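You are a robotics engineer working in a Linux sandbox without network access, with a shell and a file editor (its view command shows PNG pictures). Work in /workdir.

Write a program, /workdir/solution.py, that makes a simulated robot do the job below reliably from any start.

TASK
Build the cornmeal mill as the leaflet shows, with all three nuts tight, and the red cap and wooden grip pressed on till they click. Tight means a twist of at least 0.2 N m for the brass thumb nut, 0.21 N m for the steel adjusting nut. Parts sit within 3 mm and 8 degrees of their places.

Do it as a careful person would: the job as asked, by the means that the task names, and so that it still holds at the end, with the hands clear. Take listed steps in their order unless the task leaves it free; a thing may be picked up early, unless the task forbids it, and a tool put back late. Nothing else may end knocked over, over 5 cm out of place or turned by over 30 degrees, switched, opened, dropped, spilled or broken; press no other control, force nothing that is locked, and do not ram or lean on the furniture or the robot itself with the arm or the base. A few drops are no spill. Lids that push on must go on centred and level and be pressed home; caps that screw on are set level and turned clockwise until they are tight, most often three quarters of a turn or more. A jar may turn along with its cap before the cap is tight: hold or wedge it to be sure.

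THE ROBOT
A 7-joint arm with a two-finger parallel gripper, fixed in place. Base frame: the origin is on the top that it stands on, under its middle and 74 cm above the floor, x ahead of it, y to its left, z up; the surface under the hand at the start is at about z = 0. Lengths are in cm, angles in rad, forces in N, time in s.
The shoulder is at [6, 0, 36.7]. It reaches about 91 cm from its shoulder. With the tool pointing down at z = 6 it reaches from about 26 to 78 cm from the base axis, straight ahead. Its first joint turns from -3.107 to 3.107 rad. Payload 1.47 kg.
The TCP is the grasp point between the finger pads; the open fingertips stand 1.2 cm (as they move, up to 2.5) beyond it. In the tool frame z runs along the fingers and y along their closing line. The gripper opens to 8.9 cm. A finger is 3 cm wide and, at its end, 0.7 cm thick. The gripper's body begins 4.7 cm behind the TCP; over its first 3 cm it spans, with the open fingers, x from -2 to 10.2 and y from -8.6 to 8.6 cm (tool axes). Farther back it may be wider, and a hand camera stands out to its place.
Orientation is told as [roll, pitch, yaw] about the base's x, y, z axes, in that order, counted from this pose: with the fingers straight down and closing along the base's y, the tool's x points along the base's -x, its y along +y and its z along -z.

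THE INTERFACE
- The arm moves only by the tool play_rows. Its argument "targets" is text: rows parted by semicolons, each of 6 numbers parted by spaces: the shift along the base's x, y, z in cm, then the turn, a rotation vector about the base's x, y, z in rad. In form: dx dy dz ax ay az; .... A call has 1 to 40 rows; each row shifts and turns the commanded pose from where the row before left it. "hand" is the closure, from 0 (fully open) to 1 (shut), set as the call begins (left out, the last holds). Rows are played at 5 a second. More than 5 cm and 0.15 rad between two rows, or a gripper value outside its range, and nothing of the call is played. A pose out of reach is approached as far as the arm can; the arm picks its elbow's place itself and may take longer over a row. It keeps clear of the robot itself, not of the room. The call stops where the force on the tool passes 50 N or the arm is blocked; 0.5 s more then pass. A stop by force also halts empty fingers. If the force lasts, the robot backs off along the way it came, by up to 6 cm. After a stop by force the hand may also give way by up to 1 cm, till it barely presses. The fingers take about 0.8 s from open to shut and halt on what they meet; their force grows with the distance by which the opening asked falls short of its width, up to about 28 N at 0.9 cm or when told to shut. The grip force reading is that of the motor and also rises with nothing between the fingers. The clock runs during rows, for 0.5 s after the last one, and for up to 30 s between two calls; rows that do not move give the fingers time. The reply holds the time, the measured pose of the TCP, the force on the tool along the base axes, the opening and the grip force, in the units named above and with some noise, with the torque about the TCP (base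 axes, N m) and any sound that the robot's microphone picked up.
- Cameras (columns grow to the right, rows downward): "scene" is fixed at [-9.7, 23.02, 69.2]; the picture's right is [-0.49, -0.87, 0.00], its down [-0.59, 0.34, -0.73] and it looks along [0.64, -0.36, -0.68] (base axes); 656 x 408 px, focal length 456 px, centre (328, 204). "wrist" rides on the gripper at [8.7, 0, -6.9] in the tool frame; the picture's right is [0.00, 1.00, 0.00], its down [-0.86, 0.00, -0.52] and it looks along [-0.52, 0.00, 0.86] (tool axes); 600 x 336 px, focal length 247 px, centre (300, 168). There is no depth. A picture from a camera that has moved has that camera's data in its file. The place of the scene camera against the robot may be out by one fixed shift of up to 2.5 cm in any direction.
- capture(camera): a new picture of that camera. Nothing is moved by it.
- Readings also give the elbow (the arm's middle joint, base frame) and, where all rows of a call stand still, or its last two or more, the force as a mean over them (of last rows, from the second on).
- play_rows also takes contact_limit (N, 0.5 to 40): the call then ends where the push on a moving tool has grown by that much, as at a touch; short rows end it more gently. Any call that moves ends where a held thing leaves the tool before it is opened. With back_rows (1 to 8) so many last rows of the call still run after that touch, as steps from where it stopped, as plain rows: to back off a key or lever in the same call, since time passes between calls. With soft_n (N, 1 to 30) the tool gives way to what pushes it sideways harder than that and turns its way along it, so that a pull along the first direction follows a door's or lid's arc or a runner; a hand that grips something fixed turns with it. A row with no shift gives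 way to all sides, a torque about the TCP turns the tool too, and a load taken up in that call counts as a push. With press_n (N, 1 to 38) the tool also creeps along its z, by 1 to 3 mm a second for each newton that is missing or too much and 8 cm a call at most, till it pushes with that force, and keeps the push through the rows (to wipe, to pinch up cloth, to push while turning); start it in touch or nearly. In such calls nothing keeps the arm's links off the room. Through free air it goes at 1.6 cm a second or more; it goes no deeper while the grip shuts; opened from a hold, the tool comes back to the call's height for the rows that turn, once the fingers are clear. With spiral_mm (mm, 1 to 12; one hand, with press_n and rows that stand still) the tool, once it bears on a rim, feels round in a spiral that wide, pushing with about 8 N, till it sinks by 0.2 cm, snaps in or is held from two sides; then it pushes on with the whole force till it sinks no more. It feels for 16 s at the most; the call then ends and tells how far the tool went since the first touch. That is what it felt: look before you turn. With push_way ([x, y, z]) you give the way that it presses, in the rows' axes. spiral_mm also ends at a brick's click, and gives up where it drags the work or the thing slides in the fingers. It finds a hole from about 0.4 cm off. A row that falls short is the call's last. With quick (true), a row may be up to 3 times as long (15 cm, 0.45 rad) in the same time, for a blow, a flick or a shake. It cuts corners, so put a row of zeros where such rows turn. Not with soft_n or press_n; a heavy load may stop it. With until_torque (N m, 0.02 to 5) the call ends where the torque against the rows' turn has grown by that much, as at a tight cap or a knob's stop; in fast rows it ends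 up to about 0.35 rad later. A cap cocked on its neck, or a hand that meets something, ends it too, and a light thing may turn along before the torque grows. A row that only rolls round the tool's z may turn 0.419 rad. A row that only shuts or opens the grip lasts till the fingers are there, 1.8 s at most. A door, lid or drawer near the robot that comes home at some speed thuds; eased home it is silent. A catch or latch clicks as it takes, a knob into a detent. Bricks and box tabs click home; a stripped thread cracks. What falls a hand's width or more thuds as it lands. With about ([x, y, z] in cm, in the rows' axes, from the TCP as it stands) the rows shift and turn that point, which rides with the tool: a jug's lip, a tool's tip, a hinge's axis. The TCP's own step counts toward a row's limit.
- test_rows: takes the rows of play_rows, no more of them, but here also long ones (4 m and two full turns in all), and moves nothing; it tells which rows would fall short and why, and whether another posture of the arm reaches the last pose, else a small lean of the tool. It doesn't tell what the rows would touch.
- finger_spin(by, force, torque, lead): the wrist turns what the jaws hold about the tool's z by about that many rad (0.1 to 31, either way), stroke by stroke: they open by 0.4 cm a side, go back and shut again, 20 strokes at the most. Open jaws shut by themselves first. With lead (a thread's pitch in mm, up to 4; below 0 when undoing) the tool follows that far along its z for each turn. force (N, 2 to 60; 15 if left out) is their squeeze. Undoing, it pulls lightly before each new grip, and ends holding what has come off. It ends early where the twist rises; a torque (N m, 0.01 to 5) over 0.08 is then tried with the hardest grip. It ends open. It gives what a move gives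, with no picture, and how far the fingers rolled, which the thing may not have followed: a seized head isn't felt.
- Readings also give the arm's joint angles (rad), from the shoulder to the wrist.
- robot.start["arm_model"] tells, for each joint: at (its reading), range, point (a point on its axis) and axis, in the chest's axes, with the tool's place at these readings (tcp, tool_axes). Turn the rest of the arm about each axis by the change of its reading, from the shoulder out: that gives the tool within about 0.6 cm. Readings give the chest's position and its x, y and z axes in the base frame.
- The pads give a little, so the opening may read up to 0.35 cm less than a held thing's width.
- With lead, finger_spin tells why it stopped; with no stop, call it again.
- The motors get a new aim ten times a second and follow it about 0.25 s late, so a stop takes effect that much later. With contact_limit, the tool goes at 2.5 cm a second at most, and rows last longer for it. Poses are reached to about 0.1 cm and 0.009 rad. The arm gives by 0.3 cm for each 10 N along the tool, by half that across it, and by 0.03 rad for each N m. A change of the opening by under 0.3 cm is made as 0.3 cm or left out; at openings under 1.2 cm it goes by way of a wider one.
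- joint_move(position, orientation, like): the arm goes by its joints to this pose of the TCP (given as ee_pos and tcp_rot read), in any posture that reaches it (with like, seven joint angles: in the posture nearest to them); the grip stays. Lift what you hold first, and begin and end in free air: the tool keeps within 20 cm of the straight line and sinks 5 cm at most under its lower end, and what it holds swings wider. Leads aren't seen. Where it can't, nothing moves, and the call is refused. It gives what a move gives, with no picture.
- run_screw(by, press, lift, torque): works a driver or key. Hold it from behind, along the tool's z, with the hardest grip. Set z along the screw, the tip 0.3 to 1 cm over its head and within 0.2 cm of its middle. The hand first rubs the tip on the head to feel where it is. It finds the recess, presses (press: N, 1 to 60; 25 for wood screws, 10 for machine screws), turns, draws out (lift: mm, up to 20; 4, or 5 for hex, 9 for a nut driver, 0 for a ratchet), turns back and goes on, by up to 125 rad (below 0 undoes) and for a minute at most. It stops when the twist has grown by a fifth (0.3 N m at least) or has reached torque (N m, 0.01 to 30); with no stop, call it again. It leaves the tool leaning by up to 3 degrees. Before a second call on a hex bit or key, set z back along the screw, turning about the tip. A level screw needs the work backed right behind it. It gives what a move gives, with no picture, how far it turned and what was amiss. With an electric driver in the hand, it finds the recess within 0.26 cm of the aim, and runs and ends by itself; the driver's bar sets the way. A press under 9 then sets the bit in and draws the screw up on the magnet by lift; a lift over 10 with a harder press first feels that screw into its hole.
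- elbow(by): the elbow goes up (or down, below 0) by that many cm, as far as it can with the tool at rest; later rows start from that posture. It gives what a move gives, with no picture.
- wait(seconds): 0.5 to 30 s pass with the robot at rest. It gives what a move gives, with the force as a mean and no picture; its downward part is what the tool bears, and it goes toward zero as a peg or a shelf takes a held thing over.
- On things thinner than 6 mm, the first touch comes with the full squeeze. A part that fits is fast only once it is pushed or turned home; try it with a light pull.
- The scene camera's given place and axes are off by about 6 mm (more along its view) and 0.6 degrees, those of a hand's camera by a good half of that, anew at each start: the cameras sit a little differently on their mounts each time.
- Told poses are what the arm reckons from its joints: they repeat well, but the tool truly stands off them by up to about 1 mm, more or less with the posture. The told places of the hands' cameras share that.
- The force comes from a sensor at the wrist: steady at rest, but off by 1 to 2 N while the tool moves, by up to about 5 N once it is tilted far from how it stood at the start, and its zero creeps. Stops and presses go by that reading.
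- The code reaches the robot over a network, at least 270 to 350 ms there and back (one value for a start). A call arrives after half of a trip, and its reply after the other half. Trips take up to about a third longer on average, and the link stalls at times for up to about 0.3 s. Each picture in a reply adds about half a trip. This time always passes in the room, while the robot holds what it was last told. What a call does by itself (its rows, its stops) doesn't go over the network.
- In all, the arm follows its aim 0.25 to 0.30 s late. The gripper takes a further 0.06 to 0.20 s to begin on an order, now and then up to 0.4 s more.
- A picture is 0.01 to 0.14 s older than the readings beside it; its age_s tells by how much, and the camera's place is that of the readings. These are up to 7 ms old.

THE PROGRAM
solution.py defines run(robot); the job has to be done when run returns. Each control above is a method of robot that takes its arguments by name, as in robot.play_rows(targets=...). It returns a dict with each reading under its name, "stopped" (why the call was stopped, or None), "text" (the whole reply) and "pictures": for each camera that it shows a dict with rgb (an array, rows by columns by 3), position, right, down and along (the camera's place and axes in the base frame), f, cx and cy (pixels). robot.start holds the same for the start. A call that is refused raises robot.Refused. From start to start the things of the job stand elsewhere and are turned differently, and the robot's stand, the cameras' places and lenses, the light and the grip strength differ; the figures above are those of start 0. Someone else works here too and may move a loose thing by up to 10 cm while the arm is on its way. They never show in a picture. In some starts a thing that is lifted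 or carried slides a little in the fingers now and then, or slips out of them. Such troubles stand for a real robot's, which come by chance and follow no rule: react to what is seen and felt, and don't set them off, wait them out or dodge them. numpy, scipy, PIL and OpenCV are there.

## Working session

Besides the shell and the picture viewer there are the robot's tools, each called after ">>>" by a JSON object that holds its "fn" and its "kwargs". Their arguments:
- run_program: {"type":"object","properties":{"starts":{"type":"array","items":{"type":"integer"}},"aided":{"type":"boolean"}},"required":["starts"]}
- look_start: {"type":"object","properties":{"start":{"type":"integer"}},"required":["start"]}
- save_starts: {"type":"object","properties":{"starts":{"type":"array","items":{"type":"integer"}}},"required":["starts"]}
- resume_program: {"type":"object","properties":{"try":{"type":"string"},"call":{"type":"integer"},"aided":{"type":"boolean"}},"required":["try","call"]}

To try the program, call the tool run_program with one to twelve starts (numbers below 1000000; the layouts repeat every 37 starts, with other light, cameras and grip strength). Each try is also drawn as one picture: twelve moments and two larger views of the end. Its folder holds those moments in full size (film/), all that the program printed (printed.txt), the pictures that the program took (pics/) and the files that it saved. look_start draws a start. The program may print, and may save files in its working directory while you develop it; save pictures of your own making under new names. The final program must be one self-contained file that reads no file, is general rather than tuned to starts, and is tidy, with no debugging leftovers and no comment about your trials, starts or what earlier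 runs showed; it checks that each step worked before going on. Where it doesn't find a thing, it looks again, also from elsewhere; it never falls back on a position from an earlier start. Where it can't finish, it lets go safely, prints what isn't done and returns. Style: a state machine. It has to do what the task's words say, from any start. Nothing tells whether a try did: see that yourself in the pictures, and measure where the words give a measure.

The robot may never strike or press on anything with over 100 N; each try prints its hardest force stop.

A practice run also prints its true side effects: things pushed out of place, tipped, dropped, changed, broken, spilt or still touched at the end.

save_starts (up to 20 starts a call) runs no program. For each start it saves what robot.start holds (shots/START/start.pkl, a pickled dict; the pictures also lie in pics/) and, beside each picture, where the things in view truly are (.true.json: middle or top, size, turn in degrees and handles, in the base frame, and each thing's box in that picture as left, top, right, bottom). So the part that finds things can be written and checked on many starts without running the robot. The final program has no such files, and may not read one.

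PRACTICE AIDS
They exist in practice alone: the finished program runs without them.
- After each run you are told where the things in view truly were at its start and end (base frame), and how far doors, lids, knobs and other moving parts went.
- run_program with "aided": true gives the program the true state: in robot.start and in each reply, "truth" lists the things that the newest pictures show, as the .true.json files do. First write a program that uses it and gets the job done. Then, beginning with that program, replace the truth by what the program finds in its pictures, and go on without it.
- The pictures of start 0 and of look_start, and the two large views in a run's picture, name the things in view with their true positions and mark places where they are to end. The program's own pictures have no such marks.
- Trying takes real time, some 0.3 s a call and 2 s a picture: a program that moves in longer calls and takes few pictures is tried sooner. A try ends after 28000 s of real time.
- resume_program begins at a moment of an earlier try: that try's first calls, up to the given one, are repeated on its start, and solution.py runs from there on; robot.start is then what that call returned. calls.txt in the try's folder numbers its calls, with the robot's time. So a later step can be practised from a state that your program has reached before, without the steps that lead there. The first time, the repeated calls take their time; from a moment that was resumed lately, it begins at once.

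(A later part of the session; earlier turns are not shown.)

>>> {"fn": "run_program", "kwargs": {"starts": [20,21,22,23,24,25,26,27,28,29]}}

```text
start 20: the program ran to its end; ended at 1879 s after 1029 calls; force stops 0; side effects: none; picture: runs/053_start20/film.png
truly, at the start (base frame, cm): cornmeal mill base middle [51.7, -18.5, 10.3], turned -51.0 degrees; meal scoop box middle [33.5, -10.0, 1.8], turned -45.0 degrees; steel dowel middle [40.0, 10.3, 2.2], turned -45.0 degrees; lower grinding burr middle [31.1, 7.8, 1.3], turned -45.0 degrees; bronze bearing middle [36.4, 2.5, 0.9], turned -45.0 degrees; upper grinding burr middle [45.4, 1.3, 4.7], turned -45.0 degrees; green burr housing middle [76.7, -28.6, 3.3], turned -45.0 degrees; cream hopper middle [74.7, -41.5, 2.5], turned -45.0 degrees; green crank middle [47.4, -57.1, 1.8], turned -104.0 degrees; black spacer middle [23.8, -8.3, 0.9], turned 126.0 degrees; brass thumb nut middle [25.5, 2.8, 1.3], turned -45.0 degrees; brass thumb nut middle [30.4, -2.1, 1.3], turned -45.0 degrees; steel adjusting nut middle [18.4, -17.1, 0.7], turned 146.0 degrees; red spindle cap middle [59.8, -36.4, 1.3], turned -45.0 degrees; wooden crank grip middle [65.8, -31.8, 2.8], turned -45.0 degrees
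truly, at the end (base frame, cm): cornmeal mill base middle [51.7, -18.5, 10.3], turned -51.0 degrees; meal scoop box middle [50.5, -19.5, 2.6], turned -50.0 degrees; upper grinding burr middle [53.1, -17.3, 12.4], turned -107.0 degrees; green burr housing middle [53.2, -17.4, 9.1], turned -25.0 degrees; cream hopper middle [53.2, -17.4, 13.1], turned -80.0 degrees; green crank middle [55.3, -20.0, 17.4], turned -51.0 degrees; black spacer middle [53.0, -17.3, 17.2], turned 152.0 degrees; brass thumb nut middle [57.8, -23.1, 7.8], turned 42.0 degrees; brass thumb nut middle [48.3, -11.5, 7.8], turned 159.0 degrees; steel adjusting nut middle [53.0, -17.3, 18.4], turned -80.0 degrees; red spindle cap middle [53.0, -17.3, 20.4], turned -65.0 degrees; wooden crank grip middle [57.8, -23.1, 19.2], turned -35.0 degrees; mill leaflet middle [70.5, -0.2, 13.3], turned -45.0 degrees; pale yellow enamel tray middle [70.7, -36.8, 0.6], turned -45.0 degrees; speckled enamel tray middle [33.9, 0.0, 0.8], turned -45.0 degrees
line_up: the crank was not in line
line_up: the crank was not in line
The mill is built.

start 21: the program ran to its end; ended at 1871 s after 993 calls; force stops 0; side effects: none; picture: runs/053_start21/film.png
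truly, at the start (base frame, cm): cornmeal mill base middle [50.9, 30.4, 10.3], turned 173.0 degrees; meal scoop box middle [30.8, 26.6, 1.8], turned 0.0 degrees; steel dowel middle [16.0, 45.5, 2.2], turned 0.0 degrees; steel dowel middle [21.0, 45.5, 2.2], turned 0.0 degrees; lower grinding burr middle [16.5, 37.5, 1.3], turned 0.0 degrees; bronze bearing middle [24.0, 37.5, 0.9], turned 0.0 degrees; upper grinding burr middle [31.2, 43.0, 4.7], turned 0.0 degrees; green burr housing middle [74.5, 44.0, 3.3], turned 0.0 degrees; cream hopper middle [82.2, 33.5, 2.5], turned 0.0 degrees; green crank middle [76.0, 22.2, 2.2], turned -17.0 degrees; black spacer middle [21.0, 14.0, 0.5], turned -88.0 degrees; brass thumb nut middle [16.0, 30.0, 1.3], turned 0.0 degrees; brass thumb nut middle [23.0, 30.0, 1.3], turned 0.0 degrees; steel adjusting nut middle [23.0, 23.0, 1.1], turned 0.0 degrees; red spindle cap middle [68.0, 26.5, 1.3], turned 0.0 degrees; wooden crank grip middle [69.0, 34.0, 2.8], turned 0.0 degrees
truly, at the end (base frame, cm): cornmeal mill base middle [50.9, 30.4, 10.3], turned 173.0 degrees; meal scoop box middle [51.1, 32.1, 2.6], turned 173.0 degrees; upper grinding burr middle [50.7, 28.6, 12.4], turned -127.0 degrees; green burr housing middle [50.7, 28.7, 9.1], turned 173.0 degrees; cream hopper middle [50.8, 28.8, 13.1], turned 54.0 degrees; green crank middle [47.2, 29.0, 17.4], turned 172.0 degrees; black spacer middle [50.8, 28.6, 17.2], turned -103.0 degrees; brass thumb nut middle [58.2, 27.8, 7.8], turned -65.0 degrees; steel adjusting nut middle [50.7, 28.6, 18.4], turned -31.0 degrees; red spindle cap middle [50.7, 28.6, 20.4], turned 40.0 degrees; wooden crank grip middle [43.3, 29.6, 19.2], turned 9.0 degrees; mill leaflet middle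 [50.0, 59.7, 13.3], turned 0.0 degrees; pale yellow enamel tray middle [76.0, 34.0, 0.6], turned 0.0 degrees; speckled enamel tray middle [24.0, 34.0, 0.8], turned 0.0 degrees
press: the dowel is not home
line_up: the crank was not in line
The mill is built.

start 22: the program ran to its end; ended at 234 s after 107 calls; force stops 0; side effects: none; picture: runs/053_start22/film.png
truly, at the start (base frame, cm): cornmeal mill base middle [51.5, 32.4, 10.3], turned 92.0 degrees; meal scoop box middle [30.8, 26.6, 1.8], turned 0.0 degrees; steel dowel middle [16.0, 45.5, 2.2], turned 0.0 degrees; steel dowel middle [21.0, 45.5, 2.2], turned 0.0 degrees; lower grinding burr middle [16.5, 37.5, 1.3], turned 0.0 degrees; bronze bearing middle [24.0, 37.5, 0.9], turned 0.0 degrees; upper grinding burr middle [31.2, 43.0, 4.7], turned 0.0 degrees; green burr housing middle [74.5, 44.0, 3.3], turned 0.0 degrees; cream hopper middle [82.2, 33.5, 2.5], turned 0.0 degrees; green crank middle [79.0, 24.9, 2.2], turned -4.0 degrees; black spacer middle [21.6, 11.8, 0.5], turned -13.0 degrees; brass thumb nut middle [16.0, 30.0, 1.3], turned 0.0 degrees; brass thumb nut middle [23.0, 30.0, 1.3], turned 0.0 degrees; steel adjusting nut middle [23.0, 23.0, 1.1], turned 0.0 degrees; red spindle cap middle [68.0, 26.5, 1.3], turned 0.0 degrees; wooden crank grip middle [69.0, 34.0, 2.8], turned 0.0 degrees
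truly, at the end (base frame, cm): cornmeal mill base middle [51.5, 32.4, 10.3], turned 92.0 degrees; meal scoop box middle [30.8, 26.6, 1.8], turned 0.0 degrees; steel dowel middle [16.0, 45.5, 2.2], turned 0.0 degrees; steel dowel middle [21.0, 45.5, 2.2], turned 0.0 degrees; lower grinding burr middle [16.5, 37.5, 1.3], turned 0.0 degrees; bronze bearing middle [24.0, 37.5, 0.9], turned 0.0 degrees; upper grinding burr middle [31.2, 43.0, 4.7], turned 0.0 degrees; green burr housing middle [74.5, 44.0, 3.3], turned 0.0 degrees; cream hopper middle [82.2, 33.5, 2.5], turned 0.0 degrees; green crank middle [79.0, 24.9, 2.2], turned -4.0 degrees; black spacer middle [21.6, 11.8, 0.5], turned -13.0 degrees; brass thumb nut middle [16.0, 30.0, 1.3], turned 0.0 degrees; brass thumb nut middle [23.0, 30.0, 1.3], turned 0.0 degrees; steel adjusting nut middle [23.0, 23.0, 1.1], turned 0.0 degrees; red spindle cap middle [68.0, 26.5, 1.3], turned 0.0 degrees; wooden crank grip middle [69.0, 34.0, 2.8], turned 0.0 degrees
drag: the scoop box can't be reached
drag: the scoop box can't be reached
drag: the scoop box can't be reached
drag: the scoop box can't be reached
drag: the scoop box can't be reached
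drag: the scoop box can't be reached
drag: the scoop box can't be reached
drag: the scoop box can't be reached
drag: the scoop box can't be reached
Not done: scoop box, dowel, dowel, lower burr, bearing, upper burr, housing, thumb nut, thumb nut, hopper, crank, spacer, adjusting nut, wooden grip, red cap.

start 23: the program ran to its end; ended at 1801 s after 966 calls; force stops 0; side effects: none; picture: runs/053_start23/film.png
truly, at the start (base frame, cm): cornmeal mill base middle [51.3, 32.7, 10.3], turned -3.0 degrees; meal scoop box middle [30.8, 21.6, 1.8], turned 0.0 degrees; steel dowel middle [16.0, 40.5, 2.2], turned 0.0 degrees; steel dowel middle [21.0, 40.5, 2.2], turned 0.0 degrees; lower grinding burr middle [16.5, 32.5, 1.3], turned 0.0 degrees; bronze bearing middle [24.0, 32.5, 0.9], turned 0.0 degrees; upper grinding burr middle [31.2, 38.0, 4.7], turned 0.0 degrees; green burr housing middle [74.5, 39.0, 3.3], turned 0.0 degrees; cream hopper middle [82.2, 28.5, 2.5], turned 0.0 degrees; green crank middle [77.8, 7.4, 1.8], turned -173.0 degrees; black spacer middle [21.2, 3.9, 0.5], turned -99.0 degrees; brass thumb nut middle [16.0, 25.0, 1.3], turned 0.0 degrees; brass thumb nut middle [23.0, 25.0, 1.3], turned 0.0 degrees; steel adjusting nut middle [22.6, 15.8, 1.1], turned 118.0 degrees; red spindle cap middle [68.0, 21.5, 1.3], turned 0.0 degrees; wooden crank grip middle [69.0, 29.0, 2.8], turned 0.0 degrees
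truly, at the end (base frame, cm): cornmeal mill base middle [51.3, 32.7, 10.3], turned -2.0 degrees; meal scoop box middle [51.1, 31.0, 2.6], turned -3.0 degrees; upper grinding burr middle [51.4, 34.4, 12.4], turned -118.0 degrees; green burr housing middle [51.5, 34.4, 9.1], turned -3.0 degrees; cream hopper middle [51.5, 34.3, 13.1], turned 45.0 degrees; green crank middle [54.9, 34.3, 17.4], turned -3.0 degrees; black spacer middle [51.3, 34.4, 17.2], turned -91.0 degrees; brass thumb nut middle [58.8, 34.1, 7.8], turned -82.0 degrees; brass thumb nut middle [43.9, 34.8, 7.8], turned 76.0 degrees; steel adjusting nut middle [51.4, 34.4, 18.4], turned -58.0 degrees; red spindle cap middle [51.3, 34.4, 20.4], turned 42.0 degrees; wooden crank grip middle [58.9, 34.1, 19.2], turned -2.0 degrees; mill leaflet middle [50.0, 54.7, 13.3], turned 0.0 degrees; pale yellow enamel tray middle [76.0, 29.0, 0.6], turned 0.0 degrees; speckled enamel tray middle [24.0, 29.0, 0.8], turned 0.0 degrees
approach: the lower burr is not where it was
The mill is built.

start 24: the program ran to its end; ended at 1874 s after 1002 calls; force stops 0; side effects: none; picture: runs/053_start24/film.png
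truly, at the start (base frame, cm): cornmeal mill base middle [46.6, 31.5, 10.3], turned -6.0 degrees; meal scoop box middle [27.7, 26.0, 1.8], turned 1.0 degrees; steel dowel middle [12.7, 44.8, 2.2], turned 1.0 degrees; steel dowel middle [17.7, 44.8, 2.2], turned 1.0 degrees; lower grinding burr middle [13.3, 36.8, 1.3], turned 1.0 degrees; bronze bearing middle [20.8, 36.9, 0.9], turned 1.0 degrees; upper grinding burr middle [27.9, 42.4, 4.7], turned 1.0 degrees; green burr housing middle [69.5, 44.0, 3.3], turned 0.0 degrees; cream hopper middle [77.2, 33.5, 2.5], turned 0.0 degrees; green crank middle [69.6, 7.0, 1.8], turned -46.0 degrees; black spacer middle [17.8, 13.7, 0.5], turned -106.0 degrees; brass thumb nut middle [12.8, 29.3, 1.3], turned 1.0 degrees; brass thumb nut middle [19.8, 29.4, 1.3], turned 1.0 degrees; steel adjusting nut middle [17.8, 23.7, 1.1], turned -162.0 degrees; red spindle cap middle [63.0, 26.5, 1.3], turned 0.0 degrees; wooden crank grip middle [64.0, 34.0, 2.8], turned 0.0 degrees
truly, at the end (base frame, cm): cornmeal mill base middle [46.6, 31.5, 10.3], turned -6.0 degrees; meal scoop box middle [46.5, 29.9, 2.6], turned -6.0 degrees; upper grinding burr middle [46.8, 33.3, 12.4], turned -124.0 degrees; green burr housing middle [46.8, 33.3, 9.1], turned -6.0 degrees; cream hopper middle [46.9, 33.4, 13.1], turned 84.0 degrees; green crank middle [50.3, 32.9, 17.4], turned -6.0 degrees; black spacer middle [46.8, 33.2, 17.2], turned -107.0 degrees; brass thumb nut middle [54.2, 32.5, 7.8], turned -56.0 degrees; brass thumb nut middle [39.3, 34.0, 7.8], turned -167.0 degrees; steel adjusting nut middle [46.8, 33.2, 18.4], turned 18.0 degrees; red spindle cap middle [46.8, 33.2, 20.4], turned -50.0 degrees; wooden crank grip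 middle [54.3, 32.5, 19.2], turned 9.0 degrees; mill leaflet middle [45.0, 59.8, 13.3], turned 0.0 degrees; pale yellow enamel tray middle [71.0, 34.0, 0.6], turned 0.0 degrees; speckled enamel tray middle [20.8, 33.4, 0.8], turned 1.0 degrees
grasp: the scoop box has left the fingers
aim: the arm was stopped on its way (stopped in row 4: the held thing left the tool; the commanded pose is now the measured one)
line_up: the crank was not in line
The mill is built.

start 25: the program ran to its end; ended at 1632 s after 853 calls; force stops 0; side effects: none; picture: runs/053_start25/film.png
truly, at the start (base frame, cm): cornmeal mill base middle [52.7, -10.0, 10.3], turned -132.0 degrees; meal scoop box middle [33.5, -3.0, 1.8], turned -45.0 degrees; steel dowel middle [36.4, 20.9, 2.2], turned -45.0 degrees; steel dowel middle [40.0, 17.3, 2.2], turned -45.0 degrees; lower grinding burr middle [31.1, 14.8, 1.3], turned -45.0 degrees; bronze bearing middle [36.4, 9.5, 0.9], turned -45.0 degrees; upper grinding burr middle [45.4, 8.3, 4.7], turned -45.0 degrees; green burr housing middle [76.7, -21.6, 3.3], turned -45.0 degrees; cream hopper middle [74.7, -34.4, 2.5], turned -45.0 degrees; green crank middle [64.9, -39.8, 2.2], turned -45.0 degrees; black spacer middle [24.1, 1.6, 0.9], turned -20.0 degrees; brass thumb nut middle [25.5, 9.9, 1.3], turned -45.0 degrees; brass thumb nut middle [30.4, 4.9, 1.3], turned -45.0 degrees; steel adjusting nut middle [17.7, -7.4, 0.7], turned 8.0 degrees; red spindle cap middle [59.8, -29.3, 1.3], turned -45.0 degrees; wooden crank grip middle [65.8, -24.7, 2.8], turned -45.0 degrees
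truly, at the end (base frame, cm): cornmeal mill base middle [52.7, -10.0, 10.3], turned -131.0 degrees; meal scoop box middle [51.4, -8.8, 2.6], turned -131.0 degrees; upper grinding burr middle [54.1, -11.1, 12.4], turned 53.0 degrees; green burr housing middle [54.0, -11.2, 9.1], turned -132.0 degrees; cream hopper middle [74.7, -34.4, 2.5], turned -45.0 degrees; green crank middle [64.9, -39.8, 2.2], turned -45.0 degrees; black spacer middle [24.1, 1.6, 0.9], turned -20.0 degrees; brass thumb nut middle [55.0, 5.2, 1.3], turned 12.0 degrees; brass thumb nut middle [59.0, -5.5, 7.8], turned 34.0 degrees; steel adjusting nut middle [17.7, -7.4, 0.7], turned 8.0 degrees; red spindle cap middle [59.8, -29.3, 1.3], turned -45.0 degrees; wooden crank grip middle [65.8, -24.8, 2.8], turned -45.0 degrees; mill leaflet middle [70.6, 6.9, 13.3], turned -45.0 degrees; speckled enamel tray middle [33.9, 7.1, 0.8], turned -45.0 degrees
aim: the arm was stopped on its way (the held thing left the tool; the commanded pose is now the measured one)
seek: the thumb nut is not in sight
approach: the thumb nut is not where it was
approach: the thumb nut is not where it was
approach: the thumb nut is not where it was
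approach: the thumb nut is not where it was
approach: the thumb nut is not where it was
Not done: thumb nut, hopper, crank, spacer, adjusting nut, wooden grip, red cap.

start 26: the program ran to its end; ended at 1970 s after 1057 calls; force stops 0; side effects: none; picture: runs/053_start26/film.png
truly, at the start (base frame, cm): cornmeal mill base middle [52.8, -7.6, 10.3], turned -134.0 degrees; meal scoop box middle [30.2, -0.1, 1.8], turned -45.0 degrees; steel dowel middle [33.0, 23.8, 2.2], turned -45.0 degrees; steel dowel middle [36.6, 20.2, 2.2], turned -45.0 degrees; lower grinding burr middle [27.7, 17.7, 1.3], turned -45.0 degrees; bronze bearing middle [33.1, 12.5, 0.9], turned -45.0 degrees; upper grinding burr middle [42.0, 11.3, 4.7], turned -45.0 degrees; green burr housing middle [73.2, -18.0, 3.3], turned -45.0 degrees; cream hopper middle [71.2, -30.9, 2.5], turned -45.0 degrees; green crank middle [60.7, -35.8, 2.2], turned -10.0 degrees; black spacer middle [15.8, -4.6, 0.5], turned -28.0 degrees; brass thumb nut middle [22.1, 12.8, 1.3], turned -45.0 degrees; brass thumb nut middle [27.1, 7.8, 1.3], turned -45.0 degrees; steel adjusting nut middle [23.8, 2.3, 1.1], turned -50.0 degrees; red spindle cap middle [56.2, -25.8, 1.3], turned -45.0 degrees; wooden crank grip middle [62.2, -21.2, 2.8], turned -45.0 degrees
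truly, at the end (base frame, cm): cornmeal mill base middle [52.9, -7.6, 10.3], turned -134.0 degrees; meal scoop box middle [51.6, -6.5, 2.6], turned -134.0 degrees; upper grinding burr middle [54.1, -8.9, 12.4], turned 46.0 degrees; green burr housing middle [54.2, -8.9, 9.1], turned -134.0 degrees; cream hopper middle [54.3, -8.9, 13.1], turned -44.0 degrees; green crank middle [51.7, -11.5, 17.4], turned -134.0 degrees; black spacer middle [54.2, -8.8, 17.2], turned -92.0 degrees; brass thumb nut middle [59.3, -3.5, 7.8], turned 3.0 degrees; brass thumb nut middle [48.9, -14.2, 7.8], turned 105.0 degrees; steel adjusting nut middle [54.1, -8.9, 18.4], turned -9.0 degrees; red spindle cap middle [54.1, -8.9, 20.4], turned -30.0 degrees; wooden crank grip middle [49.0, -14.3, 19.2], turned -29.0 degrees; mill leaflet middle [67.0, 10.4, 13.3], turned -45.0 degrees; pale yellow enamel tray middle [67.2, -26.2, 0.6], turned -45.0 degrees; speckled enamel tray middle [30.6, 10.0, 0.8], turned -45.0 degrees
drag: the spacer was out of reach
line_up: the crank was not in line
The mill is built.

start 27: the program ran to its end; ended at 1787 s after 983 calls; force stops 0; side effects: none; picture: runs/053_start27/film.png
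truly, at the start (base frame, cm): cornmeal mill base middle [53.3, -9.9, 10.3], turned 123.0 degrees; meal scoop box middle [37.1, 0.6, 1.8], turned -45.0 degrees; steel dowel middle [40.0, 24.4, 2.2], turned -45.0 degrees; steel dowel middle [43.5, 20.9, 2.2], turned -45.0 degrees; lower grinding burr middle [34.6, 18.4, 1.3], turned -45.0 degrees; bronze bearing middle [40.0, 13.1, 0.9], turned -45.0 degrees; upper grinding burr middle [48.9, 11.9, 4.7], turned -45.0 degrees; green burr housing middle [80.3, -18.0, 3.3], turned -45.0 degrees; cream hopper middle [78.3, -30.9, 2.5], turned -45.0 degrees; green crank middle [58.3, -41.2, 1.8], turned 109.0 degrees; brass thumb nut middle [29.0, 13.4, 1.3], turned -45.0 degrees; brass thumb nut middle [33.9, 8.5, 1.3], turned -45.0 degrees; steel adjusting nut middle [23.3, -3.2, 0.7], turned -14.0 degrees; red spindle cap middle [63.3, -25.8, 1.3], turned -45.0 degrees; wooden crank grip middle [69.3, -21.2, 2.8], turned -45.0 degrees; pale yellow enamel tray middle [74.2, -26.2, 0.6], turned -45.0 degrees
truly, at the end (base frame, cm): cornmeal mill base middle [53.3, -9.9, 10.3], turned 123.0 degrees; meal scoop box middle [54.8, -9.1, 2.6], turned 123.0 degrees; upper grinding burr middle [51.9, -10.9, 12.4], turned -59.0 degrees; green burr housing middle [51.9, -10.9, 9.1], turned -57.0 degrees; cream hopper middle [51.9, -11.0, 13.1], turned -12.0 degrees; green crank middle [50.0, -7.9, 17.4], turned 121.0 degrees; black spacer middle [51.8, -10.9, 17.2], turned -38.0 degrees; brass thumb nut middle [55.9, -17.2, 7.8], turned -41.0 degrees; steel adjusting nut middle [51.8, -10.9, 18.4], turned 10.0 degrees; red spindle cap middle [51.8, -10.9, 20.4], turned -57.0 degrees; wooden crank grip middle [48.0,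 -4.5, 19.2], turned 43.0 degrees; mill leaflet middle [74.1, 10.4, 13.3], turned -45.0 degrees; speckled enamel tray middle [37.5, 10.6, 0.8], turned -45.0 degrees; pale yellow enamel tray middle [74.2, -26.2, 0.6], turned -45.0 degrees
approach: the wooden grip is not where it was
The mill is built.

start 28: the program ran to its end; ended at 1747 s after 937 calls; force stops 0; side effects: none; picture: runs/053_start28/film.png
truly, at the start (base frame, cm): cornmeal mill base middle [45.9, 35.1, 10.3], turned -86.0 degrees; meal scoop box middle [25.8, 26.6, 1.8], turned 0.0 degrees; steel dowel middle [11.0, 45.5, 2.2], turned 0.0 degrees; steel dowel middle [16.0, 45.5, 2.2], turned 0.0 degrees; lower grinding burr middle [11.5, 37.5, 1.3], turned 0.0 degrees; bronze bearing middle [19.0, 37.5, 0.9], turned 0.0 degrees; upper grinding burr middle [26.2, 43.0, 4.7], turned 0.0 degrees; green burr housing middle [69.5, 44.0, 3.3], turned 0.0 degrees; cream hopper middle [77.2, 33.5, 2.5], turned 0.0 degrees; green crank middle [73.5, 3.5, 1.8], turned 10.0 degrees; black spacer middle [18.1, 24.3, 0.9], turned 5.0 degrees; brass thumb nut middle [11.0, 30.0, 1.3], turned 0.0 degrees; brass thumb nut middle [18.0, 30.0, 1.3], turned 0.0 degrees; steel adjusting nut middle [15.9, 11.8, 0.7], turned 0.0 degrees; red spindle cap middle [63.0, 26.5, 1.3], turned 0.0 degrees; wooden crank grip middle [64.0, 34.0, 2.8], turned 0.0 degrees
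truly, at the end (base frame, cm): cornmeal mill base middle [45.9, 35.2, 10.3], turned -86.0 degrees; meal scoop box middle [44.2, 35.1, 2.6], turned -86.0 degrees; upper grinding burr middle [47.7, 35.3, 12.4], turned 97.0 degrees; green burr housing middle [47.6, 35.4, 9.1], turned -86.0 degrees; cream hopper middle [47.6, 35.4, 13.1], turned 51.0 degrees; green crank middle [47.9, 31.8, 17.4], turned -86.0 degrees; black spacer middle [47.7, 35.3, 17.2], turned 16.0 degrees; brass thumb nut middle [48.2, 27.8, 7.8], turned -161.0 degrees; brass thumb nut middle [47.2, 42.7, 7.8], turned 35.0 degrees; steel adjusting nut middle [47.7, 35.3, 18.4], turned 104.0 degrees; red spindle cap middle [47.7, 35.3, 20.4], turned -41.0 degrees; wooden crank grip middle [48.2, 27.8, 19.2], turned 4.0 degrees; mill leaflet middle [45.0, 59.8, 13.3], turned 0.0 degrees; pale yellow enamel tray middle [71.0, 34.0, 0.6], turned 0.0 degrees; speckled enamel tray middle [19.0, 34.0, 0.8], turned 0.0 degrees
approach: the hopper is not where it was
drag: the adjusting nut was out of reach
The mill is built.

start 29: the program ran to its end; ended at 1893 s after 1034 calls; force stops 0; side effects: none; picture: runs/053_start29/film.png
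truly, at the start (base frame, cm): cornmeal mill base middle [49.1, 30.4, 10.3], turned 7.0 degrees; meal scoop box middle [30.8, 26.6, 1.8], turned 0.0 degrees; steel dowel middle [16.0, 45.5, 2.2], turned 0.0 degrees; steel dowel middle [21.0, 45.5, 2.2], turned 0.0 degrees; lower grinding burr middle [16.5, 37.5, 1.3], turned 0.0 degrees; bronze bearing middle [24.0, 37.5, 0.9], turned 0.0 degrees; upper grinding burr middle [31.2, 43.0, 4.7], turned 0.0 degrees; green burr housing middle [74.5, 44.0, 3.3], turned 0.0 degrees; cream hopper middle [82.2, 33.5, 2.5], turned 0.0 degrees; green crank middle [78.4, 13.6, 1.8], turned -8.0 degrees; black spacer middle [23.5, 22.1, 0.9], turned 0.0 degrees; brass thumb nut middle [16.0, 30.0, 1.3], turned 0.0 degrees; brass thumb nut middle [23.0, 30.0, 1.3], turned 0.0 degrees; steel adjusting nut middle [24.2, 12.1, 0.7], turned -70.0 degrees; red spindle cap middle [68.0, 26.5, 1.3], turned 0.0 degrees; wooden crank grip middle [69.0, 34.0, 2.8], turned 0.0 degrees
truly, at the end (base frame, cm): cornmeal mill base middle [49.1, 30.4, 10.3], turned 7.0 degrees; meal scoop box middle [49.3, 29.0, 2.6], turned 7.0 degrees; upper grinding burr middle [48.9, 32.1, 12.4], turned 9.0 degrees; green burr housing middle [49.0, 32.3, 9.1], turned -173.0 degrees; cream hopper middle [48.9, 32.3, 13.1], turned 68.0 degrees; green crank middle [52.4, 32.5, 17.4], turned 6.0 degrees; black spacer middle [48.9, 32.2, 17.2], turned -64.0 degrees; brass thumb nut middle [56.3, 33.1, 7.8], turned 0.0 degrees; brass thumb nut middle [41.4, 31.2, 7.8], turned 66.0 degrees; steel adjusting nut middle [48.9, 32.2, 18.4], turned 77.0 degrees; red spindle cap middle [48.9, 32.2, 20.4], turned -53.0 degrees; wooden crank grip middle [56.3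, 33.0, 19.2], turned 10.0 degrees; mill leaflet middle [50.0, 59.8, 13.3], turned 0.0 degrees; speckled enamel tray middle [24.0, 34.0, 0.8], turned 0.0 degrees; pale yellow enamel tray middle [76.0, 34.0, 0.6], turned 0.0 degrees
line_up: the crank was not in line
The mill is built.
```

```bash
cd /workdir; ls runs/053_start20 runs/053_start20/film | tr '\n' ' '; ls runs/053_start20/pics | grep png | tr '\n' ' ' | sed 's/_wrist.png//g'
```

```text
runs/053_start20: calls.txt film film.png pics printed.txt solution.py  runs/053_start20/film: 00_0s.png 01_48s.png 02_115s.png 03_185s.png 04_288s.png 05_446s.png 06_681s.png 07_840s.png 08_1036s.png 09_1283s.png 10_1583s.png 11_1879s.png 000_scene.png 000 006 010 013 017 023 028 033 038 043 048 053 057 061 065 070 074 080 086 1009 1015 1018 1023 1031 1058 1061 1066 1073 1078 107 114 117 123 132 179 182 188 196 238 242 247 253 261 268 274 277 283 296 306 313 316 321 328 343 348 351 356 364 383 389 392 398 409 414 568 571 576 580 589 592 598 606 718 721 726 734 745 751 754 759 768 775 783 788 791 796 803 817 822 825 830 837 847 850 855 863 946 978 
```

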